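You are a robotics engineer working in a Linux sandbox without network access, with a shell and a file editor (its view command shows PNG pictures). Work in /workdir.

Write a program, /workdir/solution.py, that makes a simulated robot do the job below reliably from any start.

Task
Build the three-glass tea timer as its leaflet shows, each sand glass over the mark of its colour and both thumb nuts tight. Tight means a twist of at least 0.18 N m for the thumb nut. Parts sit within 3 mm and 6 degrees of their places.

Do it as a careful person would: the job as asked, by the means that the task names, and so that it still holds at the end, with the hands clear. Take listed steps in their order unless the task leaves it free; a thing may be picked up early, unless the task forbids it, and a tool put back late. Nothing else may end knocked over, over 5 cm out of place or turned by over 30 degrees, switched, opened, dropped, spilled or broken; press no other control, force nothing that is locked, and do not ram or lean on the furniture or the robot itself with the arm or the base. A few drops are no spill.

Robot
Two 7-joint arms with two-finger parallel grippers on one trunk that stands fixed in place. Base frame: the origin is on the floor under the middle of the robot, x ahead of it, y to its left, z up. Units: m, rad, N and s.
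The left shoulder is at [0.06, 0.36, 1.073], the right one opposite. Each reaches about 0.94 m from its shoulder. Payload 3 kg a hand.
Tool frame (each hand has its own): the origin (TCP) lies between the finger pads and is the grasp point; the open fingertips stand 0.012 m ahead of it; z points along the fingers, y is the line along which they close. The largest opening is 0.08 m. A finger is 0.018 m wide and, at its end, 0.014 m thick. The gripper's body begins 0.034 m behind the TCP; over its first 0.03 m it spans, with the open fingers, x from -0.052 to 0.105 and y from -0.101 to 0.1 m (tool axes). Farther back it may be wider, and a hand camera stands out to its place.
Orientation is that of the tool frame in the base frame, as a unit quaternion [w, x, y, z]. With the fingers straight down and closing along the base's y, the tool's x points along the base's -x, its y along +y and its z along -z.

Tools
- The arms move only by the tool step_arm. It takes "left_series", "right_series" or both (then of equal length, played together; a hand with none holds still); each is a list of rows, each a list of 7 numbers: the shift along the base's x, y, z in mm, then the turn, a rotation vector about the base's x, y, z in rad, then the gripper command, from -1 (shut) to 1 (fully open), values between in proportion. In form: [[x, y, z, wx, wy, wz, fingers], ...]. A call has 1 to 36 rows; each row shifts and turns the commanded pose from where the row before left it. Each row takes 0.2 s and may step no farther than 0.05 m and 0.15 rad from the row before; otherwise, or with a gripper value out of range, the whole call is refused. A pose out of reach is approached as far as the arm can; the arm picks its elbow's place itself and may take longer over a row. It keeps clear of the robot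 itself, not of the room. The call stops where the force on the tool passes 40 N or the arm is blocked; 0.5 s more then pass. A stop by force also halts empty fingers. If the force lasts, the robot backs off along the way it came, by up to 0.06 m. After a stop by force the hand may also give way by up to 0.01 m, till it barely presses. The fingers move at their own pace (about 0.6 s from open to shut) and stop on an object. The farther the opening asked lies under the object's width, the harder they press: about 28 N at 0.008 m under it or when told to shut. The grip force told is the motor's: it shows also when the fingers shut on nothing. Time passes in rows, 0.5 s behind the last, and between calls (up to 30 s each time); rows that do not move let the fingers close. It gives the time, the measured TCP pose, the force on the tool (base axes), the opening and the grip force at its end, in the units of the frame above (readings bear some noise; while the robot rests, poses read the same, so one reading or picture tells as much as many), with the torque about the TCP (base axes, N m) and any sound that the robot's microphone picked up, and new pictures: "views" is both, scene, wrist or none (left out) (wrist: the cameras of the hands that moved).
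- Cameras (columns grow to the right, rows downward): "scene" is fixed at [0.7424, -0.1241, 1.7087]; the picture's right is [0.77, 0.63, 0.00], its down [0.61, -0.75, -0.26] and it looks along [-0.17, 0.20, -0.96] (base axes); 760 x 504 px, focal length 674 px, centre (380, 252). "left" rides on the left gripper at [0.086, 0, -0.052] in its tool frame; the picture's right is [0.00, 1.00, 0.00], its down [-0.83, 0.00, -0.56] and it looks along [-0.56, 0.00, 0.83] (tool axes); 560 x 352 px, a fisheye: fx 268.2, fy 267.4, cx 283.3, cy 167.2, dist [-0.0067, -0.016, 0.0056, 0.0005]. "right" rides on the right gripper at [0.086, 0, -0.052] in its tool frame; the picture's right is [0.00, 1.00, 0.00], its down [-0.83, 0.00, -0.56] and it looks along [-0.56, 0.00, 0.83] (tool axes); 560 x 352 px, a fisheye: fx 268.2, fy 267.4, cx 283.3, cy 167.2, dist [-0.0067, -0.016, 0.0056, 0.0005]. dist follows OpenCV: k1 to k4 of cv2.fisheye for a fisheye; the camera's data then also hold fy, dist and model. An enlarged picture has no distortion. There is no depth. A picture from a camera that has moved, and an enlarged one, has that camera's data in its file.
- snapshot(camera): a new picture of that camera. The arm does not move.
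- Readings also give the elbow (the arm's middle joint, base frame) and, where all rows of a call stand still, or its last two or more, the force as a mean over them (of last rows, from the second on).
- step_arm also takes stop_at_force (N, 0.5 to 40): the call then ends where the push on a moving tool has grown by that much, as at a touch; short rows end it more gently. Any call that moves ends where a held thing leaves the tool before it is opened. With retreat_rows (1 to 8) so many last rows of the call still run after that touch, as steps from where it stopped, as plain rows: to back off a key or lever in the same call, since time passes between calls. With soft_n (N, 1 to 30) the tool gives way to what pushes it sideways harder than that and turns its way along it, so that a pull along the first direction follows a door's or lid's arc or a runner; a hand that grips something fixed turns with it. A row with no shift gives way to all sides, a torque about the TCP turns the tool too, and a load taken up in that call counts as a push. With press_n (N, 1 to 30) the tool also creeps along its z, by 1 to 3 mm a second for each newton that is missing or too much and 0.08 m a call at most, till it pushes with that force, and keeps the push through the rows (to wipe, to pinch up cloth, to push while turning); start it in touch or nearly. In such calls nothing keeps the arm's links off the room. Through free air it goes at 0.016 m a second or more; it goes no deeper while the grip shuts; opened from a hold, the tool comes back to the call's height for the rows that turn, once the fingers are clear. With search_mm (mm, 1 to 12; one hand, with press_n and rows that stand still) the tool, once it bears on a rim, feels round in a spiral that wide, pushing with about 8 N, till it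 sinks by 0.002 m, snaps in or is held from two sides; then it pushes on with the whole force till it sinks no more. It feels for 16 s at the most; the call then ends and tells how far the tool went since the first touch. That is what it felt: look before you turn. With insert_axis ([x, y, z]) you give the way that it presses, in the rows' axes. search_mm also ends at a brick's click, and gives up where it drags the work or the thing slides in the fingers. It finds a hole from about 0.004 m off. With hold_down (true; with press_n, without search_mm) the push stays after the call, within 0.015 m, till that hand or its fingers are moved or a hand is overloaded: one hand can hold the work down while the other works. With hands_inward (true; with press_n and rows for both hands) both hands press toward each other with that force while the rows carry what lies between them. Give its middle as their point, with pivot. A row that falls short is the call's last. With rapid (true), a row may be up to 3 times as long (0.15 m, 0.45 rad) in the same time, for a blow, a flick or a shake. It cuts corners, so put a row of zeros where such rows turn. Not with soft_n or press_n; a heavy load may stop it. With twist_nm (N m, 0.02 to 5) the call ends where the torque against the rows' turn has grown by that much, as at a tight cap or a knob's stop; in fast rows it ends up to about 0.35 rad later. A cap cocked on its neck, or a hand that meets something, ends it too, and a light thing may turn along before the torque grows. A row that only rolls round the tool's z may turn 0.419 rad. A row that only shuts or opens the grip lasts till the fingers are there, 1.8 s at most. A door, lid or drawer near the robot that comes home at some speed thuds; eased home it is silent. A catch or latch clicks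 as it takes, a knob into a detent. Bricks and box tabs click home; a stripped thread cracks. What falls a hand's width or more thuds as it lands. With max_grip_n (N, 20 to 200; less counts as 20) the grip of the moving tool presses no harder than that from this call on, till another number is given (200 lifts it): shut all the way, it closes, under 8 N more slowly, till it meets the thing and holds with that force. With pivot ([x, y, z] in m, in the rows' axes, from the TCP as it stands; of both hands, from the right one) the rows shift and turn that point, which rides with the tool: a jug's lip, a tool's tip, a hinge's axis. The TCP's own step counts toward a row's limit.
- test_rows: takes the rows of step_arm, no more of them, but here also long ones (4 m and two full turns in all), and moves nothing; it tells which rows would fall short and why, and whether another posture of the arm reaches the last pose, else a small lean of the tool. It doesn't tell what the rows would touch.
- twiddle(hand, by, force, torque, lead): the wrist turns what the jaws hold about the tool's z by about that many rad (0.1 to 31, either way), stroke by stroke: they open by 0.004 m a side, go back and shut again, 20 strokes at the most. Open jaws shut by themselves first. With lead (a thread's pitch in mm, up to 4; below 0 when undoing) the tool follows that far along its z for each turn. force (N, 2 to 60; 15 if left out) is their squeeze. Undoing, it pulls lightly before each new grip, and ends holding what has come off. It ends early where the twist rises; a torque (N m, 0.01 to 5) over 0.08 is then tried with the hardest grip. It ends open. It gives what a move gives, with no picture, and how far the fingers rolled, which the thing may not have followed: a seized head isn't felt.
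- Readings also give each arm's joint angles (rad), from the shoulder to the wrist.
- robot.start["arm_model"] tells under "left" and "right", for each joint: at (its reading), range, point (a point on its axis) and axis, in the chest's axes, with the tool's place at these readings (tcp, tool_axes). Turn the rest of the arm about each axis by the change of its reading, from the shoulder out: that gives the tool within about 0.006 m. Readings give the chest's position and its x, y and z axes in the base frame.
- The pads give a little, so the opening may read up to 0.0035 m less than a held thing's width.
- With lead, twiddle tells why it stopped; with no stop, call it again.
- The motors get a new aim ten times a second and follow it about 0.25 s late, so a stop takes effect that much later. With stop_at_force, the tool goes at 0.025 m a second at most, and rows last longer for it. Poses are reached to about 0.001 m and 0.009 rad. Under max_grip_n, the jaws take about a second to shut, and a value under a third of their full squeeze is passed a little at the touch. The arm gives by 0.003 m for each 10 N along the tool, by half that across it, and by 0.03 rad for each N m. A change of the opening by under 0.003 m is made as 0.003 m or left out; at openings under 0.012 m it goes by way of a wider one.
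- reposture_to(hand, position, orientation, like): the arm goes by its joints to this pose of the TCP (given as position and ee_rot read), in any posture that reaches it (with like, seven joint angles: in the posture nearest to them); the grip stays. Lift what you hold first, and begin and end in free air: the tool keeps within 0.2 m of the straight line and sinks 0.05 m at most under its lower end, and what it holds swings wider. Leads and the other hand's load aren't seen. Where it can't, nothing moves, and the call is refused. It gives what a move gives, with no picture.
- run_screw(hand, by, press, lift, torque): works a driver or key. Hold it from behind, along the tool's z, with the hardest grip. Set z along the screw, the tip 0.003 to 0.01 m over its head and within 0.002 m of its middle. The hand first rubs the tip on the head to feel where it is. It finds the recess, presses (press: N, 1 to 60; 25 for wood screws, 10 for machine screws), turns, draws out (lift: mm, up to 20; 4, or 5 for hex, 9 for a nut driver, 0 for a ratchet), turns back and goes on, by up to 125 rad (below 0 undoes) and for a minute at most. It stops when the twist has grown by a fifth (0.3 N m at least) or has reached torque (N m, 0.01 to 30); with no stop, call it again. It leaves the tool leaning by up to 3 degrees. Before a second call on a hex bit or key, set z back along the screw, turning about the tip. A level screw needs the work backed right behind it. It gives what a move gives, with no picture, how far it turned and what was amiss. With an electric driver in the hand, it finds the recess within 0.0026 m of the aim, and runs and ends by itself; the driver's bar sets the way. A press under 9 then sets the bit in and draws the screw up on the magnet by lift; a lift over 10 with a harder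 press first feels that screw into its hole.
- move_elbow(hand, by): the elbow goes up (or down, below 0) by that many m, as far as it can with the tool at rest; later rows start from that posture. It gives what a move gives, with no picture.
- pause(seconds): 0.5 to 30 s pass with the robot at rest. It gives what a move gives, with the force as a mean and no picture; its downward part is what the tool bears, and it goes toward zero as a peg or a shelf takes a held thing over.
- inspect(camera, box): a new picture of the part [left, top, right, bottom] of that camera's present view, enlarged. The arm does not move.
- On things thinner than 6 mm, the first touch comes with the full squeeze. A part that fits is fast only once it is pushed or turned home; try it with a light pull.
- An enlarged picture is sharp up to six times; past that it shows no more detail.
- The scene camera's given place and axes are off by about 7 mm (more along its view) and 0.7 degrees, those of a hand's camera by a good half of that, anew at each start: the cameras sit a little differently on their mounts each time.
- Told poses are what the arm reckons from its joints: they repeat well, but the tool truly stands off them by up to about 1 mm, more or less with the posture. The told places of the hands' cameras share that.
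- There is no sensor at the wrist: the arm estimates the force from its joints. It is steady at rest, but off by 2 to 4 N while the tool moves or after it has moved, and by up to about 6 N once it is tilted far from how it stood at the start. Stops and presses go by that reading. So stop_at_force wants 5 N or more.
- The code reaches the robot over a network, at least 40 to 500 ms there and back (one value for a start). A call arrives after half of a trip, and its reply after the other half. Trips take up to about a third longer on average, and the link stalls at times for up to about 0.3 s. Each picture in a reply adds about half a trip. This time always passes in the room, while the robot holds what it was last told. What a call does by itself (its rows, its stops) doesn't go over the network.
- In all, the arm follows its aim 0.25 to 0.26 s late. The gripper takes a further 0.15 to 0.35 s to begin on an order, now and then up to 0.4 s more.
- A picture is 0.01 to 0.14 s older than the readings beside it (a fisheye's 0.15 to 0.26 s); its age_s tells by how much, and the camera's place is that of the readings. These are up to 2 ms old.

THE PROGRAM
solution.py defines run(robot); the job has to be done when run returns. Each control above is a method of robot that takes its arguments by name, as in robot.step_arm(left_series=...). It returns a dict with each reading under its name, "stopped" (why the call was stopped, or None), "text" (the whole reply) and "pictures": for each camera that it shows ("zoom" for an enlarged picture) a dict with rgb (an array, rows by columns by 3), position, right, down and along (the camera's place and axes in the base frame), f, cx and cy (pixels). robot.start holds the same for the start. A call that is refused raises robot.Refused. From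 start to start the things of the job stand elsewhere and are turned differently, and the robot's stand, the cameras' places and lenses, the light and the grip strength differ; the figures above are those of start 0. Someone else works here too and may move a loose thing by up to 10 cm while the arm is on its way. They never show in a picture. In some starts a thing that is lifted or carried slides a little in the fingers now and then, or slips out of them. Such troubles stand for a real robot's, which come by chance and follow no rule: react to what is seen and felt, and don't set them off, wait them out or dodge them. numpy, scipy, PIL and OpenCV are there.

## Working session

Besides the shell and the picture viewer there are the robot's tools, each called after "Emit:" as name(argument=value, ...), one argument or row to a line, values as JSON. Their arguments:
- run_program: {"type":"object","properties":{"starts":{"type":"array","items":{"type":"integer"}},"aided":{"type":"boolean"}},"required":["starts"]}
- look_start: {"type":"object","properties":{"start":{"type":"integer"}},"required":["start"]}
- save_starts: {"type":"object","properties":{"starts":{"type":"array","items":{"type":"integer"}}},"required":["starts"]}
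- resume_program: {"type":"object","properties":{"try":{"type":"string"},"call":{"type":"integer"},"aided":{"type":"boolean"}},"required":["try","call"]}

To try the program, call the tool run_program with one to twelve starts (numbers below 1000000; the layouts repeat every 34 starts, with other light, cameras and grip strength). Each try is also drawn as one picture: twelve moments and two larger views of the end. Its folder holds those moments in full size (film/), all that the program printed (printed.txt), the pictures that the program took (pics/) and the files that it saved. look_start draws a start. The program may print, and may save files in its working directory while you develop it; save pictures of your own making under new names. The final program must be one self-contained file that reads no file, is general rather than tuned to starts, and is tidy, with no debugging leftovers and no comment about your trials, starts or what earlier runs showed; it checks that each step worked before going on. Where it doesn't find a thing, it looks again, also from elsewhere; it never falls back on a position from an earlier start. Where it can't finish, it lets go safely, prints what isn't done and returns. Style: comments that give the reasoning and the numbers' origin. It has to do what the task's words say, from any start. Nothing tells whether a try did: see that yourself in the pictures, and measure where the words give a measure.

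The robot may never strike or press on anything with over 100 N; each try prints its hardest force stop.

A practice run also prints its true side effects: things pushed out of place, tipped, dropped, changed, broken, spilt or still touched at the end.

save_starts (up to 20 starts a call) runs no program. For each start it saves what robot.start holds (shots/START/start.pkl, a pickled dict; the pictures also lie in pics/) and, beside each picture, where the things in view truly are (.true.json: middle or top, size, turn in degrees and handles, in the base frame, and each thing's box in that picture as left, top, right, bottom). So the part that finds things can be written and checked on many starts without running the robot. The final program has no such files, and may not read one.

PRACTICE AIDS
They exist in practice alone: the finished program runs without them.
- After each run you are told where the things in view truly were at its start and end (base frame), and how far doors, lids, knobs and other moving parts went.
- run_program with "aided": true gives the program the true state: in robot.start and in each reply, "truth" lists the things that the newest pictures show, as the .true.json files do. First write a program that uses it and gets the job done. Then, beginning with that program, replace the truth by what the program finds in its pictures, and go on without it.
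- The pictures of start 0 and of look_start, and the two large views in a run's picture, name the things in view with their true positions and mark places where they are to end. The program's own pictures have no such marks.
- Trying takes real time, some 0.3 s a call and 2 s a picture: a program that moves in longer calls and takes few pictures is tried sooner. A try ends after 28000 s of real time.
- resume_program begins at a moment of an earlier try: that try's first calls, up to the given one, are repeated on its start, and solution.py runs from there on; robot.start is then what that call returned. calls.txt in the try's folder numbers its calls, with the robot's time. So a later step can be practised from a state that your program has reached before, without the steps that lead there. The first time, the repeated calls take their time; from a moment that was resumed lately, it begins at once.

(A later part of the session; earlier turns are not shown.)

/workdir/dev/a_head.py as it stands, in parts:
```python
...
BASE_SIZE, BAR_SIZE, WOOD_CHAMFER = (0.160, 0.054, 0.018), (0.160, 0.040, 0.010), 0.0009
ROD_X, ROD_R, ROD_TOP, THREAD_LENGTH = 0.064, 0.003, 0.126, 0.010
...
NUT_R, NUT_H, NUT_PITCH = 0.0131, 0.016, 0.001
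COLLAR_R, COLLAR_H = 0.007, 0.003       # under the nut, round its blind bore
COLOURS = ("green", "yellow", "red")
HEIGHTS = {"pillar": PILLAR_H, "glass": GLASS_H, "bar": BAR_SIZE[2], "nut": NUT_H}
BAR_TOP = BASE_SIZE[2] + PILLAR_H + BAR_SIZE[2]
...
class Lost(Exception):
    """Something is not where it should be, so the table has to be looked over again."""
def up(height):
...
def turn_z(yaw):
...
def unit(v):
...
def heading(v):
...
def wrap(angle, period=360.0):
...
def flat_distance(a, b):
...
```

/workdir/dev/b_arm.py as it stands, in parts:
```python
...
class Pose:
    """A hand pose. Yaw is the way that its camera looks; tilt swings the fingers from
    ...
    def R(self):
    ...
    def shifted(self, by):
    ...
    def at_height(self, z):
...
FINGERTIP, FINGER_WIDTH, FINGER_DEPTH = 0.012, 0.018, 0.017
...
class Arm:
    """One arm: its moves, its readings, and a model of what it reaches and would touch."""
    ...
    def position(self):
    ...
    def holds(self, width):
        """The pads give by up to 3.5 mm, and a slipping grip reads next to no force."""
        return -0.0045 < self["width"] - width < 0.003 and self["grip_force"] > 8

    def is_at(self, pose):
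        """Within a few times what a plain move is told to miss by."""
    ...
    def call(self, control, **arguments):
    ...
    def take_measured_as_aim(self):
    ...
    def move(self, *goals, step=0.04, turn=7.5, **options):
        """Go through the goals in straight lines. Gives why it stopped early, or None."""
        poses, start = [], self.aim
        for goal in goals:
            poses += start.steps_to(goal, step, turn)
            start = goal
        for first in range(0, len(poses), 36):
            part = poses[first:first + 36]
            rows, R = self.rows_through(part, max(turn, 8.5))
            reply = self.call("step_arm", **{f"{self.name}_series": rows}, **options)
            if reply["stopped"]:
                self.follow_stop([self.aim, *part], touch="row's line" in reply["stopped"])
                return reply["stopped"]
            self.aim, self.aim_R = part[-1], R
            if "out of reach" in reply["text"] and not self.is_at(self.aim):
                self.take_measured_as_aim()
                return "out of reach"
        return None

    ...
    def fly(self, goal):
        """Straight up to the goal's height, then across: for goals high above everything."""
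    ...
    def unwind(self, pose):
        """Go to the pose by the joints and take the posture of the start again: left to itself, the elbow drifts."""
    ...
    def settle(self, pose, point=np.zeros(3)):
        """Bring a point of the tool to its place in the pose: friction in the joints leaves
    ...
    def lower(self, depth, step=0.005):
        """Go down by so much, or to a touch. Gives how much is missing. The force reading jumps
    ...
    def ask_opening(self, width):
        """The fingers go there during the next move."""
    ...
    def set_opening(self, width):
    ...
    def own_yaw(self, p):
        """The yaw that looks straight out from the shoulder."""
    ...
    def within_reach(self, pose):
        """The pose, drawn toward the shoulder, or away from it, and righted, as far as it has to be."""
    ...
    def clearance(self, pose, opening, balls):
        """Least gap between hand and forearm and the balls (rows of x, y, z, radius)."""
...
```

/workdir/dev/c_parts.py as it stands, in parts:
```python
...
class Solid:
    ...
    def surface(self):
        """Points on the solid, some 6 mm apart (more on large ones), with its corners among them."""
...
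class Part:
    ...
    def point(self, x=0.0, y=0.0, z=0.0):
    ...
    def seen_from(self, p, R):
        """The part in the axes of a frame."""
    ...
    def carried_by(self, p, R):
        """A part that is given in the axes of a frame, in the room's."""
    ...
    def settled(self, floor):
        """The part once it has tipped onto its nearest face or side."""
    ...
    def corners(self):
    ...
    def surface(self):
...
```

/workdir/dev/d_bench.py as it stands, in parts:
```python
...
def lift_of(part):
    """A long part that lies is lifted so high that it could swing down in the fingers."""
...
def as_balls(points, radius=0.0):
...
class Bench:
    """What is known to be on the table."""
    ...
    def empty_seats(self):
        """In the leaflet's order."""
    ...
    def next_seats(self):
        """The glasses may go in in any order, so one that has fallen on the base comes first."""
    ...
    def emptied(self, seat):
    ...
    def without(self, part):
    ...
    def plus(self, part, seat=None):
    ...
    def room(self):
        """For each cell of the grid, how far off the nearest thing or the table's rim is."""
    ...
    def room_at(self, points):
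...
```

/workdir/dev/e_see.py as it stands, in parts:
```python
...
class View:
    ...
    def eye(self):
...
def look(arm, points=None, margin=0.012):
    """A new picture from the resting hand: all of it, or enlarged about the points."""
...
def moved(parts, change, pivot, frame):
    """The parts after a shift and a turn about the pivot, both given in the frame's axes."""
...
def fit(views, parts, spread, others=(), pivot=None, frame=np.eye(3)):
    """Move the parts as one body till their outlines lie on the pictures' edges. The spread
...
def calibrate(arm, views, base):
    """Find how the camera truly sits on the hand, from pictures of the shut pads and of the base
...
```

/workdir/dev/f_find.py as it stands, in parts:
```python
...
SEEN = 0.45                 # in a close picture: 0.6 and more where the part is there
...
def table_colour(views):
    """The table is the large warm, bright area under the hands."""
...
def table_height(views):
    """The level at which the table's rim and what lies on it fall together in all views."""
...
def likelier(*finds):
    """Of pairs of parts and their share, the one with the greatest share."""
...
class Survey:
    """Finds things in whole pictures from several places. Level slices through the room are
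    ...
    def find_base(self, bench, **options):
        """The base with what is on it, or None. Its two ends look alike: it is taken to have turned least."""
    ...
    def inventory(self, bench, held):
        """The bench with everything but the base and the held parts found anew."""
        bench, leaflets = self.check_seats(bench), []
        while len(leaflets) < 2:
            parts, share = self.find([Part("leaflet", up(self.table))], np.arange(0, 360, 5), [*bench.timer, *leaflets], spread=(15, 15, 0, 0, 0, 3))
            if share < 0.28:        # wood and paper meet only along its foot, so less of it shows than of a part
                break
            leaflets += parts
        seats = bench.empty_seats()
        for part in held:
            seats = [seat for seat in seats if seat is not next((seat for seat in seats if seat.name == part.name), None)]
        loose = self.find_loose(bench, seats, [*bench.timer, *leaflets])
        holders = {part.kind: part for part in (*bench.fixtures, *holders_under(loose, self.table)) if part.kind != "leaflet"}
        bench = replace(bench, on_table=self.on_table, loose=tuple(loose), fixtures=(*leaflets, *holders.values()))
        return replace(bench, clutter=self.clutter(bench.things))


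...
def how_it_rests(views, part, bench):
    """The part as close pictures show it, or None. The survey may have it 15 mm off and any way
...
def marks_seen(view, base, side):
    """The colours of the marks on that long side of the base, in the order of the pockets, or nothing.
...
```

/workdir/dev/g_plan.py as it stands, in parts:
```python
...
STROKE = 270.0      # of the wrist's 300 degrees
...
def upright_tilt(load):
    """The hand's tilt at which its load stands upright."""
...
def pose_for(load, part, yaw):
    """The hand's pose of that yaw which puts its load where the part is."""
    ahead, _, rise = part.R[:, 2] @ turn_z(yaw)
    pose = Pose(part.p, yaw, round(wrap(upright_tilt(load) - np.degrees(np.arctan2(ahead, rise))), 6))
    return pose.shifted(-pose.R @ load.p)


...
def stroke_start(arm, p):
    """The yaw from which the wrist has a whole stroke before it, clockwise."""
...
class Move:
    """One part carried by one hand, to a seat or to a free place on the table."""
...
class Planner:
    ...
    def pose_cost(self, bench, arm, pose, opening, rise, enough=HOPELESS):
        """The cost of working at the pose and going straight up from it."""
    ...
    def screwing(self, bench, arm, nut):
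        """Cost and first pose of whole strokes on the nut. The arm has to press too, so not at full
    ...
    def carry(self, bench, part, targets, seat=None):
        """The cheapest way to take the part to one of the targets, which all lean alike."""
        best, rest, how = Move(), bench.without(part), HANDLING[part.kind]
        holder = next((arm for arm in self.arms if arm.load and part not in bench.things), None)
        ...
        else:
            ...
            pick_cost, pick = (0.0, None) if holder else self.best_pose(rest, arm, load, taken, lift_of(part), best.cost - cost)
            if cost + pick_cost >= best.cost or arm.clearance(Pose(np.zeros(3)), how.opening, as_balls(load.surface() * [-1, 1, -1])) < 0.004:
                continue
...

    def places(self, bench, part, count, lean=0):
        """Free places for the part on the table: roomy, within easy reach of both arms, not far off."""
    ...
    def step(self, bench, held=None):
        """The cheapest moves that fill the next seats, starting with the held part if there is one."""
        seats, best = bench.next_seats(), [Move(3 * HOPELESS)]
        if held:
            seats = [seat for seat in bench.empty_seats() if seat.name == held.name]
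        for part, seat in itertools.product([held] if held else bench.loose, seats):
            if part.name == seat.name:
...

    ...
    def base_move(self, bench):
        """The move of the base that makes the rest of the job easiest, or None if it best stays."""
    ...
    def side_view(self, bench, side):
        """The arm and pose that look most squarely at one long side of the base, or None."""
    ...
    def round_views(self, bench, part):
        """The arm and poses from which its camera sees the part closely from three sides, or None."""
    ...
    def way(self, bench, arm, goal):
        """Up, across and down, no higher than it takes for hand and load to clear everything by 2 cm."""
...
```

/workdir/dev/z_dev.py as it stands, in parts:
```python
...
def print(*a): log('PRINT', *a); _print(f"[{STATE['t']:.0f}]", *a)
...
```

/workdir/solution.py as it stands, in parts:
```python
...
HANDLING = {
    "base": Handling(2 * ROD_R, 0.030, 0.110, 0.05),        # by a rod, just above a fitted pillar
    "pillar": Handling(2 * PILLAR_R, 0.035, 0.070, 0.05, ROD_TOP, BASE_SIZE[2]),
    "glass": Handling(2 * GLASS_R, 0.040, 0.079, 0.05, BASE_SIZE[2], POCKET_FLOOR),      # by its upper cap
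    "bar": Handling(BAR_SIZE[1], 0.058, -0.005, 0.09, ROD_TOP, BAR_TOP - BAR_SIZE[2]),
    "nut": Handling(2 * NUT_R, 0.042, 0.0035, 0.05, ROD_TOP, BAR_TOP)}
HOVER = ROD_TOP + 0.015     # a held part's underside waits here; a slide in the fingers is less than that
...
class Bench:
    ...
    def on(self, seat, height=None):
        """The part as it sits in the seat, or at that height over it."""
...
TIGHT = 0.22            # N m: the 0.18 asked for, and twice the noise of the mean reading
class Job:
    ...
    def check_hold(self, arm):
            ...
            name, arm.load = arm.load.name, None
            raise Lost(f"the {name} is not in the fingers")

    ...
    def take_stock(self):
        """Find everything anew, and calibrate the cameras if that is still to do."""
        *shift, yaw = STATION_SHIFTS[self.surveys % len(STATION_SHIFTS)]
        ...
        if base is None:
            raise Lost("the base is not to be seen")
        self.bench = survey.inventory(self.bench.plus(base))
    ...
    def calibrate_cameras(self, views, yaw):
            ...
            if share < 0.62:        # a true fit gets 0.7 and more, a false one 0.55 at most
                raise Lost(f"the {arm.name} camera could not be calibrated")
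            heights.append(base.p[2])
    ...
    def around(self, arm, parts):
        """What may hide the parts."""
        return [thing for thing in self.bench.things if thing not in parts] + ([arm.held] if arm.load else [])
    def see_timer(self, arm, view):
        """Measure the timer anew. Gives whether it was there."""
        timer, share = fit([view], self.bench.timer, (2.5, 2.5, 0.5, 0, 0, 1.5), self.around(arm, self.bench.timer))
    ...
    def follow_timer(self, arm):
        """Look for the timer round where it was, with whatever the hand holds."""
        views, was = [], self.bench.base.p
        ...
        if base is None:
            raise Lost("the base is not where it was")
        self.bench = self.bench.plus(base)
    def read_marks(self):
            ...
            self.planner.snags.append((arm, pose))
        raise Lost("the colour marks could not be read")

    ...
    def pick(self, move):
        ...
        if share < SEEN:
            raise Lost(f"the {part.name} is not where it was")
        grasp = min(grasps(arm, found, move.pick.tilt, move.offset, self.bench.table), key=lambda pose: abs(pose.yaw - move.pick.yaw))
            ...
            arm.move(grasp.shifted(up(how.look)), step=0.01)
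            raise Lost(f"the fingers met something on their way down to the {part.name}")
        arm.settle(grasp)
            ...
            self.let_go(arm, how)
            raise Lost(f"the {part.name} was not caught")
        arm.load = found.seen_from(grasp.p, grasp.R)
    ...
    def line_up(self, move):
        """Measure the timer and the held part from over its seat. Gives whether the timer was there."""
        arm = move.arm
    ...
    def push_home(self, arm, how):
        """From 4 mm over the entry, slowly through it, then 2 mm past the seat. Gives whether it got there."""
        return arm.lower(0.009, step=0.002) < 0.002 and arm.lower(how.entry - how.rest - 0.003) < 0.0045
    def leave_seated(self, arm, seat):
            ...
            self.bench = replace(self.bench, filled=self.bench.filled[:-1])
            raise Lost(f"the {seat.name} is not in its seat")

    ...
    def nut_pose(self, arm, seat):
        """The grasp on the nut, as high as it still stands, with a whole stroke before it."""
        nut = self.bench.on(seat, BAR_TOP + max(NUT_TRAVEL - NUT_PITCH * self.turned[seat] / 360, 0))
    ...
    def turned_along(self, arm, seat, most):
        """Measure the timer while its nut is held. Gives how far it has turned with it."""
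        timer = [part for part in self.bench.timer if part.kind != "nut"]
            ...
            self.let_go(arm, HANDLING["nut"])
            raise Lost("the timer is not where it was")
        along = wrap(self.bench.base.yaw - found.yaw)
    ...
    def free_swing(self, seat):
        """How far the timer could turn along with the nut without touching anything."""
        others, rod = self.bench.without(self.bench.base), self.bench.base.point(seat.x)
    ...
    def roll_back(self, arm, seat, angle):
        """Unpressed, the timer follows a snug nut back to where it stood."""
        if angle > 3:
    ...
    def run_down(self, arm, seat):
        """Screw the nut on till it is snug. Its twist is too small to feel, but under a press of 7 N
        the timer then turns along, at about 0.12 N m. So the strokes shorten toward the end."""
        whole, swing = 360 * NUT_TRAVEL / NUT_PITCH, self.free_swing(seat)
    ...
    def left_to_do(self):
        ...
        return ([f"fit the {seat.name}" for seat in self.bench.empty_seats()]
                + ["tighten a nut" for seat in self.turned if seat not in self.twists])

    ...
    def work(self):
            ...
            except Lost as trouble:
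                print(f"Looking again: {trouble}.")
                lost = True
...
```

```bash
cd /workdir; python3 - <<'EOF'
p='/workdir/dev/g_plan.py'; s=open(p).read()
s=s.replace('''    """The hand's pose of that yaw which puts its load where the part is."""
    ahead, _, rise = part.R[:, 2] @ turn_z(yaw)
    pose = Pose(part.p, yaw, round(wrap(upright_tilt(load) - np.degrees(np.arctan2(ahead, rise))), 6))
    return pose.shifted(-pose.R @ load.p)
''','''    """The hand's pose, of about that yaw, which puts its load where the part is."""
    ahead, _, rise = part.R[:, 2] @ turn_z(yaw)
    pose = Pose(part.p, yaw, round(wrap(upright_tilt(load) - np.degrees(np.arctan2(ahead, rise))), 6))
    if part.kind in ("bar", "base"):
        pose = replace(pose, yaw=yaw + wrap(part.yaw - heading(pose.R @ load.R[:, 0]), 180))
    return pose.shifted(-pose.R @ load.p)
''')
s=s.replace('''            if cost + pick_cost >= best.cost or arm.clearance(Pose(np.zeros(3)), how.opening, as_balls(load.surface() * [-1, 1, -1])) < 0.004:''','''            if cost + pick_cost >= best.cost or (pick and arm.clearance(pick, how.opening, as_balls(taken.surface())) < 0.004):''')
open(p,'w').write(s)
EOF
cat > dev/h_job.py <<'EOF'


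# ---------------------------------------------------------------------------- the job
# Where the survey is taken from: x, tilt, and y for each hand. It is moved a little each time it is repeated.
STATIONS = [(0.42, -15, {"left": 0.28, "right": -0.08}), (0.57, -10, {"left": 0.14, "right": -0.24}),
            (0.70, 0, {"left": 0.26, "right": -0.08})]
STATION_SHIFTS = [(0, 0, 0, 0), (0.04, -0.05, 0.01, 25), (-0.04, 0.04, 0.03, -25), (0.02, 0.08, 0.05, 0)]     # x, y, z, yaw
SURVEY_Z = 1.1      # 0.1 over the leaflet's top
READY, PARK = (0.56, 0.22, 1.15), (0.33, 0.38, 1.2)     # for the left hand; mirrored for the right
# Where to try a part that has missed its seat: mm along and across the camera's view, which is less sure along it.
PROBES = [(0, 0), (0, 0), (1.5, 0), (-1.5, 0), (0, 1.5), (0, -1.5), (3, 0), (-3, 0)]
# The rod stands 8 mm proud of the bar, and the mouth of the nut takes up 2 of them.
NUT_TRAVEL = 0.006
# A hand that is sent on past a touch presses with about this much.
STIFFNESS = 1850.0      # N/m
# Nothing but its friction on the table holds the timer against a nut's twist. By the wrist's mean
# reading, it turns along at this much for each N of press, of which its own weight gives 2.
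SLIP_TWIST, OWN_PRESS = 0.0125, 2.0     # N m per N, and N
# So these presses (N) give twists of 0.31 down to 0.22 N m. A weak hand slips on the nut under
# the harder ones, and tightens it as far as it can; the lighter ones then show how far that is.
PRESSES = (23, 23, 19, 16, 16)


class Job:
    def __init__(self, robot):
        self.arms = [Arm(robot, "left"), Arm(robot, "right")]
        self.planner = Planner(self.arms)
        self.bench = None
        self.calibrated = False
        self.surveys = 0
        self.site_checked = False
        self.turned = {}        # for each nut's seat: how far the nut has been screwed on,
        self.twists = {}        # and in the end the twist that it has been shown to bear

    # ------------------------------------------------------------------------ getting about
    @property
    def holder(self):
        return next((arm for arm in self.arms if arm.load), None)

    def regroup(self, arm):
        """Straight up, and into the easy posture high over the table."""
        arm.fly(arm.aim.at_height(max(READY[2], arm.aim.p[2])))
        arm.unwind(Pose(np.multiply(READY, [1, arm.side, 1])))

    def use(self, arm):
        """One arm works at a time; the other waits beside the trunk, where there is no room to roll the wrist."""
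        for other in self.arms:
            if other is not arm and not other.parked:
                self.regroup(other)
                other.move(Pose(np.multiply(PARK, [1, other.side, 1]), other.aim.yaw))
                other.parked = True
        if arm and arm.parked:
            arm.move(Pose(np.multiply(READY, [1, arm.side, 1]), arm.aim.yaw))
            arm.parked = False
        self.planner.active = arm

    def travel(self, arm, goal):
        """Get the hand there, clear of everything. If its joints have wound up, once more from the easy posture."""
        self.use(arm)
        for last in (False, True):
            stop = arm.move(*self.planner.way(self.bench, arm, goal), step=0.03)
            self.check_hold(arm)
            if not stop and arm.is_at(goal):
                return
            arm.take_measured_as_aim()
            if last or stop not in (None, "out of reach"):
                self.planner.snags.append((arm, goal))
                raise Lost(f"the {arm.name} hand did not get where it should ({stop or 'it fell short'})")
            self.regroup(arm)

    def check_hold(self, arm):
        if arm.load and not arm.holds(HANDLING[arm.load.kind].width):
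            name, arm.load = arm.load.name, None
            raise Lost(f"the {name} is not in the fingers")

    def empty_hand(self, arm):
        """Whatever is stuck in the shut fingers, unknown how, is lowered till it rests, and let go."""
        arm.call("pause", seconds=1.0)
        if arm.fingers == -1 and arm["width"] > 0.004:
            arm.take_measured_as_aim()
            arm.lower(arm.position[2] - self.bench.table - 0.02)
            arm.load = None
            arm.set_opening(arm["width"] + 0.016)

    # ------------------------------------------------------------------------ looking
    def take_stock(self):
        """Find everything anew, and calibrate the cameras if that is still to do."""
        *shift, yaw = STATION_SHIFTS[self.surveys % len(STATION_SHIFTS)]
        self.surveys += 1
        views = []
        if self.planner.active:
            if not self.planner.active.load:
                self.empty_hand(self.planner.active)
            self.regroup(self.planner.active)
        for arm in sorted(self.arms, key=lambda arm: arm is not self.planner.active):
            self.use(arm)
            arm.ask_opening(0.0)        # shut fingers hide least
            for x, tilt, y in STATIONS:
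                arm.fly(Pose(np.add((x, y[arm.name], SURVEY_Z), shift), yaw, tilt))
                views.append(look(arm))
            if arm.table_colour is None:
                arm.table_colour, arm.strength = table_colour(views[-len(STATIONS):]), arm["grip_force"]
        if not self.calibrated:
            self.calibrate_cameras(views, yaw)
        survey = Survey(views, self.bench.table)
        held = self.holder.held if self.holder else None
        if held and held.kind == "base":
            return
        base = survey.find_base(self.bench)
        if base is None:
            raise Lost("the base is not to be seen")
        self.bench = survey.inventory(self.bench.plus(base), held)
        self.site_checked = False

    def calibrate_cameras(self, views, yaw):
        survey = Survey(views, table_height(views))
        self.bench = Bench(survey.table, survey.on_table, Part("base", up(survey.table)))
        # As yet the two cameras disagree by up to 1 cm, so one of them judges.
        base = survey.find_base(self.bench, judges=views[-len(STATIONS):], spread=(6, 6, 6, 0, 0, 3))
        if base is None:
            raise Lost("the base is not to be seen")
        heights = []
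        for arm in sorted(self.arms, key=lambda arm: arm is not self.planner.active):
            self.use(arm)
            outward = (base.p - arm.shoulder) * [1, 1, 0]
            spot = base.p - unit(outward) * max(np.linalg.norm(outward) - 0.73, 0)
            arm.fly(Pose(spot + up(0.35), arm.own_yaw(spot)))
            close = [look(arm, Part("pads", arm.position, arm.orientation).corners())]
            for height, swing in ((0.29, 80), (0.2, 0), (0.2, -80), (0.2, -160)):       # the rods are 0.126 tall
                arm.move(arm.within_reach(Pose(spot + up(height), arm.own_yaw(spot) + arm.side * swing + yaw / 2)))
                close.append(look(arm, base.corners(), 0.02))
            base, share = calibrate(arm, close, base)
            if share < 0.62:        # a true fit gets 0.7 and more, a false one 0.55 at most
                raise Lost(f"the {arm.name} camera could not be calibrated")
            heights.append(base.p[2])
        self.calibrated = True
        self.bench = replace(self.bench, table=np.mean(heights), base=replace(base, p=np.r_[base.p[:2], np.mean(heights)]))

    def around(self, arm, parts):
        """What may hide the parts."""
        return [thing for thing in self.bench.things if thing not in parts] + ([arm.held] if arm.load else [])

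    def see_timer(self, arm, view):
        """Measure the timer anew. Gives whether it was there."""
        timer, share = fit([view], self.bench.timer, (2.5, 2.5, 0.5, 0, 0, 1.5), self.around(arm, self.bench.timer))
        if share > SEEN:
            self.bench = self.bench.plus(timer[0])
        return share > SEEN

    def see_load(self, arm, view):
        """Measure how the part sits in the fingers: as it was grasped, unless it has plainly slid. One that
        was picked up lying may also have swung down about the closing line."""
        frame, held = turn_z(arm.aim.yaw), arm.held
        swings = range(-90, 91, 15) if abs(upright_tilt(arm.load)) > 45 else (0,)
        guesses = [moved([held], np.r_[0, 0, 0, 0, np.radians(swing), 0], arm.position, frame) for swing in swings]
        firm = fit([view], [held], (0.7, 0.3, 1.5, 0.5, 0.7, 0.5), pivot=arm.position, frame=frame)
        slid = likelier(*(fit([view], guess, (3, 0.5, 7, 1, 7, 1), pivot=arm.position, frame=frame) for guess in guesses))
        [part], share = slid if slid[1] > firm[1] + 0.1 else firm
        if share > SEEN:
            arm.load = part.seen_from(arm.position, arm.orientation)

    def follow_timer(self, arm):
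        """Look for the timer round where it was, with whatever the hand holds."""
        views, was = [], self.bench.base.p
        for dx, dy in ((-0.1, 0.08), (0.0, 0.0), (-0.1, -0.08)):
            self.travel(arm, arm.within_reach(replace(arm.aim, p=was + [dx, dy, 0.33])))
            views.append(look(arm))
        base = Survey(views, self.bench.table).find_base(self.bench)
        if base is None:
            raise Lost("the base is not where it was")
        self.bench = self.bench.plus(base)

    def read_marks(self):
        sights = {side: self.planner.side_view(self.bench, side) for side in (-1, 1)}
        for side in sorted(filter(sights.get, sights), key=lambda side: sights[side][0] is not self.planner.active):
            arm, pose = sights[side]
            self.travel(arm, pose)
            view = look(arm, self.bench.base.corners())
            marks = marks_seen(view, self.bench.base, side) if self.see_timer(arm, view) else ()
            if marks:
                self.bench = replace(self.bench, marks=marks)
                return
            self.planner.snags.append((arm, pose))
        raise Lost("the colour marks could not be read")

    def examine(self, part):
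        """Look closely at a part that has been moved or has fallen."""
        sight, views = self.planner.round_views(self.bench, part), []
        for pose in sight[1] if sight else ():
            self.use(sight[0])
            sight[0].ask_opening(0.0)
            self.travel(sight[0], pose)
            views.append(look(sight[0], part.corners(), 0.03))
        self.bench = self.bench.without(part)
        found = how_it_rests(views, part, self.bench) if views else None
        if found is None:
            self.bench = replace(self.bench, decoys=(*self.bench.decoys, part))
            raise Lost(f"what looked like the {part.name} is none")
        seats = [seat for seat in self.bench.next_seats() if seat.kind != "nut" and found.lean < 5
                 and np.linalg.norm(self.bench.on(seat).p - found.p) < 0.004]
        self.bench = self.bench.plus(found, *seats[:1])

    # ------------------------------------------------------------------------ moving parts
    def pick(self, move):
        arm, part, how = move.arm, move.part, HANDLING[move.part.kind]
        self.use(arm)
        arm.ask_opening(how.opening)
        self.travel(arm, move.pick.shifted(up(how.look)))
        view = look(arm, part.corners(), 0.02)
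        parts = self.bench.timer if part.kind == "base" else [part]
        turn = 3 if part.kind in ("bar", "base") else 8 * part.lies
        [found, *_], share = fit([view], parts, (4, 4, 0.5, 0, 0, turn), self.around(arm, parts))
        if share < SEEN:
            raise Lost(f"the {part.name} is not where it was")
        turn = found.R @ part.R.T
        grasp = replace(move.pick, p=found.p + turn @ (move.pick.p - part.p), yaw=move.pick.yaw + heading(turn[:, 0]))
        arm.move(grasp.shifted(up(how.look)))
        missing = arm.lower(how.look)
        if missing > 0.003:
            self.planner.snags.append((arm, grasp))
            arm.move(grasp.shifted(up(how.look)), step=0.01)
            raise Lost(f"the fingers met something on their way down to the {part.name}")
        load = found.seen_from(grasp.p, grasp.R) if part.kind == "base" else move.load
        arm.settle(grasp.shifted(up(missing)))
        arm.set_opening(0.0)
        if not arm.holds(how.width):
            self.planner.snags.append((arm, grasp))
            self.let_go(arm, how)
            raise Lost(f"the {part.name} was not caught")
        arm.load = replace(load, p=load.p - up(missing) @ grasp.R)
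        self.bench = self.bench.without(part)
        arm.move(arm.aim.shifted(up(lift_of(part))), step=0.008)
        self.check_hold(arm)

    def let_go(self, arm, how):
        arm.load = None
        arm.set_opening(how.opening)
        arm.move(arm.aim.shifted(up(how.look)), step=0.01)

    def put_down(self, move):
        arm, target, yaw = move.arm, move.target, move.place.yaw
        self.travel(arm, pose_for(arm.load, target, yaw).shifted(up(0.03)))
        for _ in range(3 if target.kind in ("pillar", "glass") else 0):     # these stay standing only if let go upright
            self.see_load(arm, look(arm, arm.held.corners()))
            planned = arm.aim.tilt
            arm.move(pose_for(arm.load, target, yaw).shifted(up(0.03)), turn=5)
            if abs(arm.aim.tilt - planned) < 5:
                break
        arm.lower(0.034)
        self.check_hold(arm)
        if target.kind == "base":       # which end is which matters for the seats
            target = replace(target, R=turn_z(arm.held.yaw))
        self.bench = self.bench.plus(target.settled(self.bench.table))
        self.let_go(arm, HANDLING[target.kind])

    def line_up(self, move):
        """Measure the timer and the held part from over its seat. Gives whether the timer was there."""
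        arm = move.arm
        hover = pose_for(arm.load, self.bench.on(move.seat, HOVER), move.place.yaw)
        if move.seat.kind == "bar":     # it would hide the timer, so it is held off to one side
            sides = [hover.shifted(up(0.03) + turn_z(hover.yaw) @ [0, y, 0]) for y in (-0.1, 0.1, -0.07, 0.07)]
            hover = min(sides, key=lambda pose: round(self.planner.pose_cost(self.bench, arm, pose, BAR_SIZE[1], 0.0)))
        self.travel(arm, hover)
        view = look(arm, np.vstack([self.bench.base.corners(), arm.held.corners()]))
        self.check_hold(arm)
        self.see_load(arm, view)
        return self.see_timer(arm, view)

    def fit_in(self, move):
        arm, seat, how = move.arm, move.seat, HANDLING[move.seat.kind]
        for probe in PROBES:
            if not self.line_up(move):
                return self.follow_timer(arm)
            offset = turn_z(move.place.yaw) @ [*probe, 0] / 1000
            hover, ready = (pose_for(arm.load, self.bench.on(seat, height), move.place.yaw).shifted(offset)
                            for height in (HOVER, how.entry + 0.004))
            arm.move(hover.at_height(arm.aim.p[2]), hover, step=0.02)
            seated = arm.lower(hover.p[2] - ready.p[2]) < 0.001
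            self.check_hold(arm)
            if seated:
                arm.settle(ready, arm.load.p)
                if seat.kind == "nut" and self.start_nut(arm, seat):
                    return None
                if seat.kind != "nut" and self.push_home(arm, how):
                    return self.leave_seated(arm, seat)
            self.check_hold(arm)
            arm.move(arm.aim.at_height(hover.p[2]), step=0.01)
        self.planner.snags.append((arm, move.place))
        return None

    def push_home(self, arm, how):
        """From 4 mm over the entry, slowly through it, then 2 mm past the seat. Gives whether it got there."""
        return arm.lower(0.009, step=0.002) < 0.002 and arm.lower(how.entry - how.rest - 0.003) < 0.0045

    def leave_seated(self, arm, seat):
        self.bench = self.bench.plus(arm.held, seat)
        self.let_go(arm, HANDLING[seat.kind])
        view = look(arm, self.bench.base.corners())
        self.see_timer(arm, view)
        part = self.bench.timer[-1]
        [found], share = fit([view], [part], (1, 1, 3, 1, 1, 1), self.around(arm, [part]))
        if share < SEEN or np.linalg.norm(found.p - part.p) > 0.003:
            self.bench = self.bench.emptied(seat)
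            raise Lost(f"the {seat.name} is not in its seat")

    # ------------------------------------------------------------------------ the nuts
    def start_nut(self, arm, seat):
        """Set the nut on its rod, give it one stroke and try it with a light pull, which lifts
        that end of the timer if the thread has caught. Gives whether it has."""
        arm.lower(0.011, step=0.002)
        arm.move(arm.aim.shifted(up(-0.001)))
        self.check_hold(arm)
        nut, start = arm.load.carried_by(arm.aim.p, arm.aim.R), arm.aim.yaw
        stroke = [pose_for(arm.load, replace(nut, R=np.eye(3)), start - angle).shifted(up(-NUT_PITCH * angle / 360))
                  for angle in np.linspace(0, STROKE, 37)[1:]]
        arm.move(*stroke, turn=8)
        arm.move(stroke[-1].shifted(up(0.007)), step=0.002)
        rod = self.bench.base.point(seat.x, 0, ROD_TOP)
        view = look(arm, self.bench.base.corners())
        [base, *_], share = fit([view], self.bench.timer, (1, 1, 4, 1, 1.5, 2), self.around(arm, self.bench.timer), rod, self.bench.base.R)
        lifted = share > SEEN and base.point(seat.x, 0, ROD_TOP)[2] - rod[2] > 0.002
        if arm.holds(HANDLING["nut"].width) and not lifted:
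            return False
        # A nut that has drawn itself out of the fingers was fast, too.
        arm.load, self.turned[seat], self.bench = None, STROKE, self.bench.plus(nut, seat)
        if not lifted:
            arm.set_opening(HANDLING["nut"].opening)
        arm.move(stroke[-1].shifted(up(0.001)), step=0.002)
        return True

    def nut_pose(self, arm, seat):
        """The grasp on the nut, as high as it still stands, with a whole stroke before it."""
        nut = self.bench.on(seat, BAR_TOP + max(NUT_TRAVEL - NUT_PITCH * self.turned[seat] / 360, 0))
        return Pose(nut.p + HANDLING["nut"].holds[0], stroke_start(arm, nut.p))

    def give_up_nut(self, arm, seat, why):
        self.let_go(arm, HANDLING["nut"])
        self.bench = self.bench.emptied(seat)
        del self.turned[seat]
        raise Lost(why)

    def regrip(self, arm, seat, higher=0.0):
        grasp = self.nut_pose(arm, seat).shifted(up(higher))
        arm.set_opening(0.036)
        arm.move(replace(arm.aim, yaw=grasp.yaw), turn=20 if abs(arm.aim.tilt) < 0.01 else 7)
        arm.settle(grasp)
        arm.set_opening(0.0)
        if arm["width"] < 3 * ROD_R:
            self.give_up_nut(arm, seat, "there is no nut on the rod")

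    def turned_along(self, arm, seat, most):
        """Measure the timer while its nut is held. Gives how far it has turned with it."""
        timer = [part for part in self.bench.timer if part.kind != "nut"]
        rod, view = self.bench.base.point(seat.x, 0, BAR_TOP), look(arm)
        best = None, SEEN
        for angle in np.arange(0, most + 10, 10):
            guess = moved(timer, np.r_[0, 0, 0, 0, 0, -np.radians(angle)], rod, np.eye(3))
            best = likelier(best, fit([view], guess, (1.5, 1.5, 0.3, 0, 0, 4), pivot=rod))
            if best[1] > 0.65:
                break
        if best[0] is None:
            arm.set_opening(HANDLING["nut"].opening)
            raise Lost("the timer is not where it was")
        along = wrap(self.bench.base.yaw - best[0][0].yaw)
        self.bench = self.bench.plus(replace(best[0][0], p=np.r_[best[0][0].p[:2], self.bench.table]))
        return along

    def free_swing(self, seat):
        """How far the timer could turn along with the nut without touching anything."""
        others, rod = self.bench.without(self.bench.base), self.bench.base.point(seat.x)
        for angle in range(20, 50, 5):
            [base] = moved([self.bench.base], np.r_[0, 0, 0, 0, 0, -np.radians(angle)], rod, np.eye(3))
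            if others.room_at(base.surface()).min() < 0.008:
                break
        return angle - 5

    def roll(self, arm, angle, turn=20, pitch=0.0):
        arm.move(replace(arm.aim.shifted(up(-pitch * angle / 360)), yaw=arm.aim.yaw - angle), turn=turn)

    def roll_back(self, arm, seat, angle):
        """Unpressed, the timer follows a snug nut back to where it stood."""
        if angle > 5:
            self.roll(arm, -angle, turn=5)
            [base] = moved([self.bench.base], np.r_[0, 0, 0, 0, 0, np.radians(angle)], self.bench.base.point(seat.x), np.eye(3))
            self.bench = self.bench.plus(base)
            self.turned_along(arm, seat, angle)

    def run_down(self, arm, seat):
        """Screw the nut on till it is snug. Its twist is too small to feel, but under a press of 7 N
        the timer then turns along, at about 0.11 N m. So the strokes shorten toward the end."""
        whole, swing = 360 * NUT_TRAVEL / NUT_PITCH, self.free_swing(seat)
        while self.turned[seat] < whole + 1000:     # the thread may have taken a few turns to catch
            stroke = np.clip((whole - self.turned[seat]) / 3, swing, STROKE)
            if arm.aim.yaw - stroke < self.nut_pose(arm, seat).yaw - STROKE - 1 or arm.fingers > -1:
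                self.regrip(arm, seat)
            arm.move(arm.aim.shifted(up(-7 / STIFFNESS)))
            self.roll(arm, stroke, pitch=NUT_PITCH)
            arm.move(arm.aim.shifted(up(7 / STIFFNESS)))
            along = self.turned_along(arm, seat, stroke)
            self.turned[seat] += stroke - along
            if along > 6:
                return self.roll_back(arm, seat, along)
        return self.give_up_nut(arm, seat, "the nut does not come down on the bar")

    def press_on_nut(self, arm, seat, force):
        """Each pad has a step at the TCP's level. Gripped below it, the nut bears the press on that step, and the
        fingers don't slide down onto the bar, where they would turn the timer by themselves. Gives the press."""
        for higher in (0.0035, 0.005):
            self.regrip(arm, seat, higher)
            before, level = arm.call("pause", seconds=0.5)[f"{arm.name}_wrist_force"][2], arm.aim.p[2]
            press = 0.0
            for _ in range(3):
                if abs(force - press) > 1.5 and level - arm.aim.p[2] < 0.018:
                    arm.move(arm.aim.shifted(up((press - force) / STIFFNESS)), step=0.003)
                    press = arm.call("pause", seconds=0.5)[f"{arm.name}_wrist_force"][2] - before
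            if self.clear_of_bar(arm):
                return press
            arm.move(arm.aim.at_height(arm.position[2] + 0.001), step=0.004)
        return 0.0

    def clear_of_bar(self, arm):
        return arm.position[2] - FINGERTIP > self.bench.table + BAR_TOP + 0.002

    def pull_tight(self, arm, seat, force):
        """Turn the nut under a press till the timer turns along. Gives the twist which that proves, or 0."""
        press, along = self.press_on_nut(arm, seat, force), 0.0
        stroke = min(self.free_swing(seat), 25)
        for _ in range(int(100 / stroke) if press else 0):
            self.roll(arm, stroke, turn=4)
            along += self.turned_along(arm, seat, stroke)
            if along > 4:
                break
        proven = along > 4 and self.clear_of_bar(arm)
        arm.move(arm.aim.at_height(arm.position[2] + 0.001), step=0.004)
        self.roll_back(arm, seat, along)
        return SLIP_TWIST * (press + OWN_PRESS) * proven

    def tighten(self, seat):
        arm = self.planner.active
        if flat_distance(arm.position, self.bench.on(seat).p) > 0.005:      # it was called away
            costs = {arm: self.planner.screwing(self.bench.emptied(seat), arm, self.bench.on(seat))[0] for arm in self.arms}
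            arm = min(costs, key=costs.get)
            self.use(arm)
            arm.ask_opening(HANDLING["nut"].opening)
            self.travel(arm, self.nut_pose(arm, seat).shifted(up(0.03)))
            self.turned_along(arm, seat, 0)
            arm.move(self.nut_pose(arm, seat).shifted(up(0.03)))
            arm.lower(0.03)
        self.run_down(arm, seat)
        self.twists[seat] = next(filter(None, (self.pull_tight(arm, seat, force) for force in PRESSES)), 0.0)
        self.let_go(arm, HANDLING["nut"])

    # ------------------------------------------------------------------------ all of it
    def slack_nuts(self):
        return [seat for seat in self.turned if seat not in self.twists]

    def next_step(self):
        if self.slack_nuts():
            return self.tighten(self.slack_nuts()[0])
        if self.holder:
            return self.go_on_with_load(self.holder)
        seats, move = self.bench.next_seats(), None
        doubtful = [part for part in self.bench.loose if part.name == seats[0].name and not part.sure]
        if doubtful:
            return self.examine(doubtful[0])
        if not self.site_checked and all(seat.kind == "pillar" for seat in self.bench.filled):      # glasses would fall out
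            self.site_checked, move = True, self.planner.base_move(self.bench)
        if not move and not self.bench.marks and seats[0].kind == "glass":
            return self.read_marks()
        move = move or self.planner.step(self.bench)[0]
        if move.arm is None:
            raise Lost(f"no {seats[0].name} is to be seen within reach")
        self.pick(move)
        return self.fit_in(move) if move.seat else self.put_down(move)

    def go_on_with_load(self, arm):
        move = self.planner.step(self.bench, arm.held)[0] if arm.load.kind != "base" else Move()
        return self.fit_in(move) if move.seat else self.put_down(move) if move.arm else self.put_away(arm)

    def put_away(self, arm):
        """Set the load down wherever there is room."""
        held = arm.held
        move = self.planner.carry(self.bench, held, self.planner.places(self.bench, held, 10) or [held.settled(self.bench.table)])
        return self.put_down(move) if move.arm else self.empty_hand(arm)

    def work(self):
        lost = True
        for _ in range(80):     # it takes a dozen steps when nothing goes amiss
            try:
                if lost:
                    self.take_stock()
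                lost = False
                self.next_step()
            except Lost as trouble:
                print(f"Looking again: {trouble}.")
                lost = True
            if self.surveys > 14 or (self.bench and not self.bench.empty_seats() and not self.slack_nuts()):
                break

    def finish(self):
        """Leave the hands empty and clear, and tell how things stand."""
        try:
            if self.holder:
                self.put_away(self.holder)
        except Lost:
            self.empty_hand(self.planner.active)
        self.use(None)
        if self.bench is None:
            return print("Not done: nothing of the timer was found.")
        to_do = [f"fit a {seat.name}" for seat in self.bench.empty_seats()]
        to_do += ["tighten a nut" for seat in self.turned if self.twists.get(seat, 0.0) < TIGHT]
        if to_do:
            return print(f"Not done, or not shown to be: {', '.join(to_do)}.")
        return print(f"The timer is built; its nuts bore {' and '.join(f'{twist:.2f}' for twist in self.twists.values())} N m.")


def run(robot):
    job = Job(robot)
    job.work()
    job.finish()
EOF
python3 - <<'EOF'
p='/workdir/dev/a_head.py'; s=open(p).read()
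s=s.replace('''COLOURS = ("green"''','''TIGHT = 0.18        # N m, as the task asks
COLOURS = ("green"''')
open(p,'w').write(s)
p='/workdir/dev/f_find.py'; s=open(p).read()
s=s.replace('''        """The bench with everything but the base and the held parts found anew."""''','''        """The bench with everything found anew but the base, and the part that is held, if any."""''')
s=s.replace('''        for part in held:
            seats = [seat for seat in seats if seat is not next((seat for seat in seats if seat.name == part.name), None)]
''','''        if held:
            seats.remove(next(seat for seat in seats if seat.name == held.name))
''')
open(p,'w').write(s)
EOF
```

```text
(no output)
```

```bash
cd /workdir; ls; wc -l dev/*.py; cat build.sh; cat dev/z_dev.py
```

```text
__pycache__
build.sh
dev
last.sh
mont.py
old
pics
runs
shots
solution.py
start0
tab.py
tab2.py
tmp
    75 dev/a_head.py
   303 dev/b_arm.py
   183 dev/c_parts.py
   121 dev/d_bench.py
    26 dev/e1.py
    25 dev/e2.py
    50 dev/e3.py
    10 dev/e4.py
    40 dev/e5.py
   311 dev/e_see.py
   259 dev/f_find.py
   281 dev/g_plan.py
   520 dev/h_job.py
    59 dev/lib0.py
    72 dev/off.py
    75 dev/t1.py
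    98 dev/t2.py
    40 dev/t3.py
     7 dev/truthlib.py
    34 dev/x1.py
    95 dev/x2.py
    98 dev/z_dev.py
  2782 total
#!/bin/bash
cd /workdir/dev; cat a_head.py b_arm.py c_parts.py d_bench.py e_see.py f_find.py g_plan.py h_job.py > ../solution.py
[ "$1" = final ] || cat z_dev.py >> ../solution.py
python3 -m py_compile ../solution.py && wc -l ../solution.py


# ======== development wrapper
import sys, time, pickle, traceback, os
np.set_printoptions(suppress=True, precision=4, linewidth=200)
CAP = 750; LOG = []; STATE = dict(t=0.0, n=0, calls=0, truth={}, job=None)
def log(*a):
    with open('log.txt', 'a') as f: f.write(f"[{STATE['t']:.0f} #{STATE['calls']}] " + ' '.join(str(x) for x in a) + '\n')
_call = Arm.call
def call(self, control, **k):
    r = _call(self, control, **k); STATE['t'] = r.get('t', STATE['t']); STATE['calls'] += 1
    if r.get('truth'): STATE['truth'] = r['truth']
    if r.get('stopped'): log('   stop', self.name, self['position'], self['wrist_force'], r['stopped'][:70])
    if STATE['t'] > CAP: raise TimeoutError('dev cap')
    if control == 'step_arm':
        e = np.array(self['elbow']); dev = np.linalg.norm(e - self.joints(self.aim)[0])
        if abs(dev - STATE.get(self.name, 0)) > 0.04: STATE[self.name] = dev; log('   elbow', self.name, e, f'{dev:.2f}', self['position'], f'{self.aim.yaw:.0f} {self.aim.tilt:.0f}', self['joint angles'])
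    txt = r.get('text', '')
    for line in txt.splitlines():
        if any(w in line.lower() for w in ('sound', 'heard', 'fell short', 'out of reach', 'thud', 'click', 'crack')): log('   text', line[:200])
    return r
Arm.call = call
NAMES = {'base': 'timer base', 'pillar': 'timer pillar', 'bar': 'timer top bar', 'nut': 'thumb nut'}
HALF = {'base': 0.063, 'pillar': 0.045, 'bar': 0.005, 'nut': 0.008, 'glass': 0.0525}
def vs_truth(p):
    if p.kind not in HALF: return ''
    n = NAMES.get(p.kind) or f'{p.colour} sand glass'; c = p.point(0, 0, HALF[p.kind])
    T = [t for t in STATE['truth'] or [] if t['name'] == n]
    if not T: return ''
    t = min(T, key=lambda t: np.linalg.norm(c - t['centre']))
    return f"err {np.round(1000 * (c - t['centre']), 1)}" + (f" {wrap(p.yaw - t['yaw'], 180):.1f}" if p.kind in ('base', 'bar') else '') + (f" tilt {t['tilt']}" if t.get('tilt') else '')
def overlay(view, parts, others):
    im = (np.clip(view.rgb[:, :, ::-1] / 255, 0, 1) ** 0.7 * 255).astype(np.uint8).copy()
    for o in all_outlines([view], parts, others):
        for u in view.pixels(o.points): cv2.circle(im, tuple(int(v) for v in np.round(u * 16)), 12, (0, 255, 0), -1, cv2.LINE_AA, 4)
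    return im
_fit = fit
def fit(views, parts, spread, others=(), pivot=None, frame=np.eye(3)):
    out, share = _fit(views, parts, spread, others, pivot, frame)
    who = sys._getframe(1).f_code.co_name
    if who not in ('find', 'calibrate'):
        STATE['n'] += 1; n = STATE['n']
        d = (out[0].p - parts[0].p) @ frame * 1000; r = np.degrees(Rotation.from_matrix(out[0].R @ parts[0].R.T).as_rotvec()) @ frame
        log(f'   fit{n} {who} {parts[0].name} {share:.2f} d {np.round(d, 1)} r {np.round(r, 1)}', vs_truth(out[0]))
        cv2.imwrite(f'fit{n:03d}.jpg', overlay(views[0], out, others))
        v = views[0]
        pk = lambda L: [(q.kind, q.p, q.R, q.colour) for q in L]
        pic = dict(v.picture); pic['rgb'] = cv2.imencode('.jpg', pic['rgb'], [1, 97])[1]
        pickle.dump(dict(pic=pic, hand=v.arm.name, err=v.arm.camera_error, col=v.arm.table_colour, w=v.opening, parts=pk(parts), others=pk(others), spread=spread, pivot=pivot, frame=frame, truth=STATE['truth']), open(f'fit{n:03d}.pkl', 'wb'))
    return out, share
def traced(cls, name, show):
    f = getattr(cls, name)
    def g(self, *a, **k):
        t0 = time.process_time(); r = f(self, *a, **k); log(name, show(self, r, *a), f'cpu {time.process_time() - t0:.0f}' if time.process_time() - t0 > 3 else ''); return r
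    setattr(cls, name, g)
def fm(m): return 'none' if m is None or m.arm is None else f"{m.arm.name} {m.part.name} {m.part.p} -> {m.seat or m.target.p} tilt {m.place.tilt:.0f} yaw {m.pick.yaw if m.pick else 0:.0f}>{m.place.yaw:.0f} off {m.offset} cost {m.cost:.1f}"
def before(cls, name, show):
    f = getattr(cls, name)
    def g(self, *a, **k):
        log('>', name, show(self, *a)); return f(self, *a, **k)
    setattr(cls, name, g)
before(Job, 'pick', lambda s, m: fm(m)); before(Job, 'fit_in', lambda s, m: ''); before(Job, 'put_down', lambda s, m: ''); before(Job, 'tighten', lambda s, m: m)
before(Job, 'follow_timer', lambda s, m: '')
traced(Job, 'pick', lambda s, r, m: (m.arm['width'], m.arm['grip_force']))
traced(Job, 'read_marks', lambda s, r: s.bench.marks)
traced(Job, 'start_nut', lambda s, r, a, seat: (r, a['position']))
traced(Job, 'regrip', lambda s, r, a, seat: (a['position'], a['width'], a['grip_force'], round(s.turned[seat])))
traced(Job, 'turned_along', lambda s, r, a, seat, most: f"{r:.1f} of {most:.0f} z {a['position'][2]} turned {s.turned[seat]:.0f}")
traced(Job, 'mean_twist', lambda s, r, a: f"{r:.3f} {a['wrist_force']} z {a['position'][2]}")
traced(Job, 'pull_tight', lambda s, r, *a: f'{r:.3f}')
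traced(Arm, 'lower', lambda s, r, d, **k: f"{d:.4f} missing {r:.4f} at {s['position']} F {s['wrist_force']}")
traced(Arm, 'settle', lambda s, r, pose, point=np.zeros(3): f"miss {np.round(1000 * (pose.p + pose.R @ point - s.position - s.orientation @ point), 1)} {np.round(np.degrees(Rotation.from_matrix(pose.R @ s.orientation.T).as_rotvec()), 1)}")
traced(Planner, 'base_move', lambda s, r, b: fm(r))
traced(Survey, 'find', lambda s, r, model, *a: f"{model[0].name} z {model[0].p[2]:.3f} {r[1]:.2f} " + (f"{r[0][0].p} {r[0][0].yaw:.0f}" if r[0] else ''))
_cal = calibrate
def calibrate(arm, views, base):
    b, q = _cal(arm, views, base); log('calibrate', arm.name, f'{q:.2f}', arm.camera_error, b.p, vs_truth(b)); return b, q
_inv = Survey.inventory
def inventory(self, bench):
    b = _inv(self, bench); k = STATE['job'].surveys
    im = np.zeros((300, 400, 3), np.uint8); im[b.on_table > 0] = 80
    for pts, col in [(b.clutter, (0, 0, 255))] + [(p.surface(), (255, 128, 0) if p in b.fixtures else (0, 255, 0)) for p in b.things]:
        for x in pts: cv2.circle(im, (int((x[1] + 0.6) / CELL), int((x[0] - 0.2) / CELL)), int(col[2] > 0), col, -1)
    cv2.imwrite(f'map{k}.png', im)
    for i, v in enumerate(self.views): cv2.imwrite(f'survey{k}_{i}.jpg', overlay(v, [*b.timer, *b.loose], b.fixtures))
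    pk = lambda L: [(q.kind, q.p, q.R, q.colour) for q in L]
    pickle.dump(dict(views=[dict(pic=v.picture, hand=v.arm.name, err=v.arm.camera_error, col=v.arm.table_colour, w=v.opening) for v in self.views], table=self.table, timer=pk(b.timer), fixtures=pk(b.fixtures), loose=pk(b.loose), filled=[(s.kind, s.x, s.colour) for s in b.filled], truth=STATE['truth']), open(f'survey{k}.pkl', 'wb'))
    return b
Survey.inventory = inventory
_init = Job.__init__
def init(self, robot): _init(self, robot); STATE['job'] = self
Job.__init__ = init
_print = print
def print(*a): log('PRINT', *a); _print(f"[{STATE['t']:.0f}]", *a)
_run = run
def run(robot):
    try: _run(robot)
    except Exception: print(traceback.format_exc()[-700:])
```

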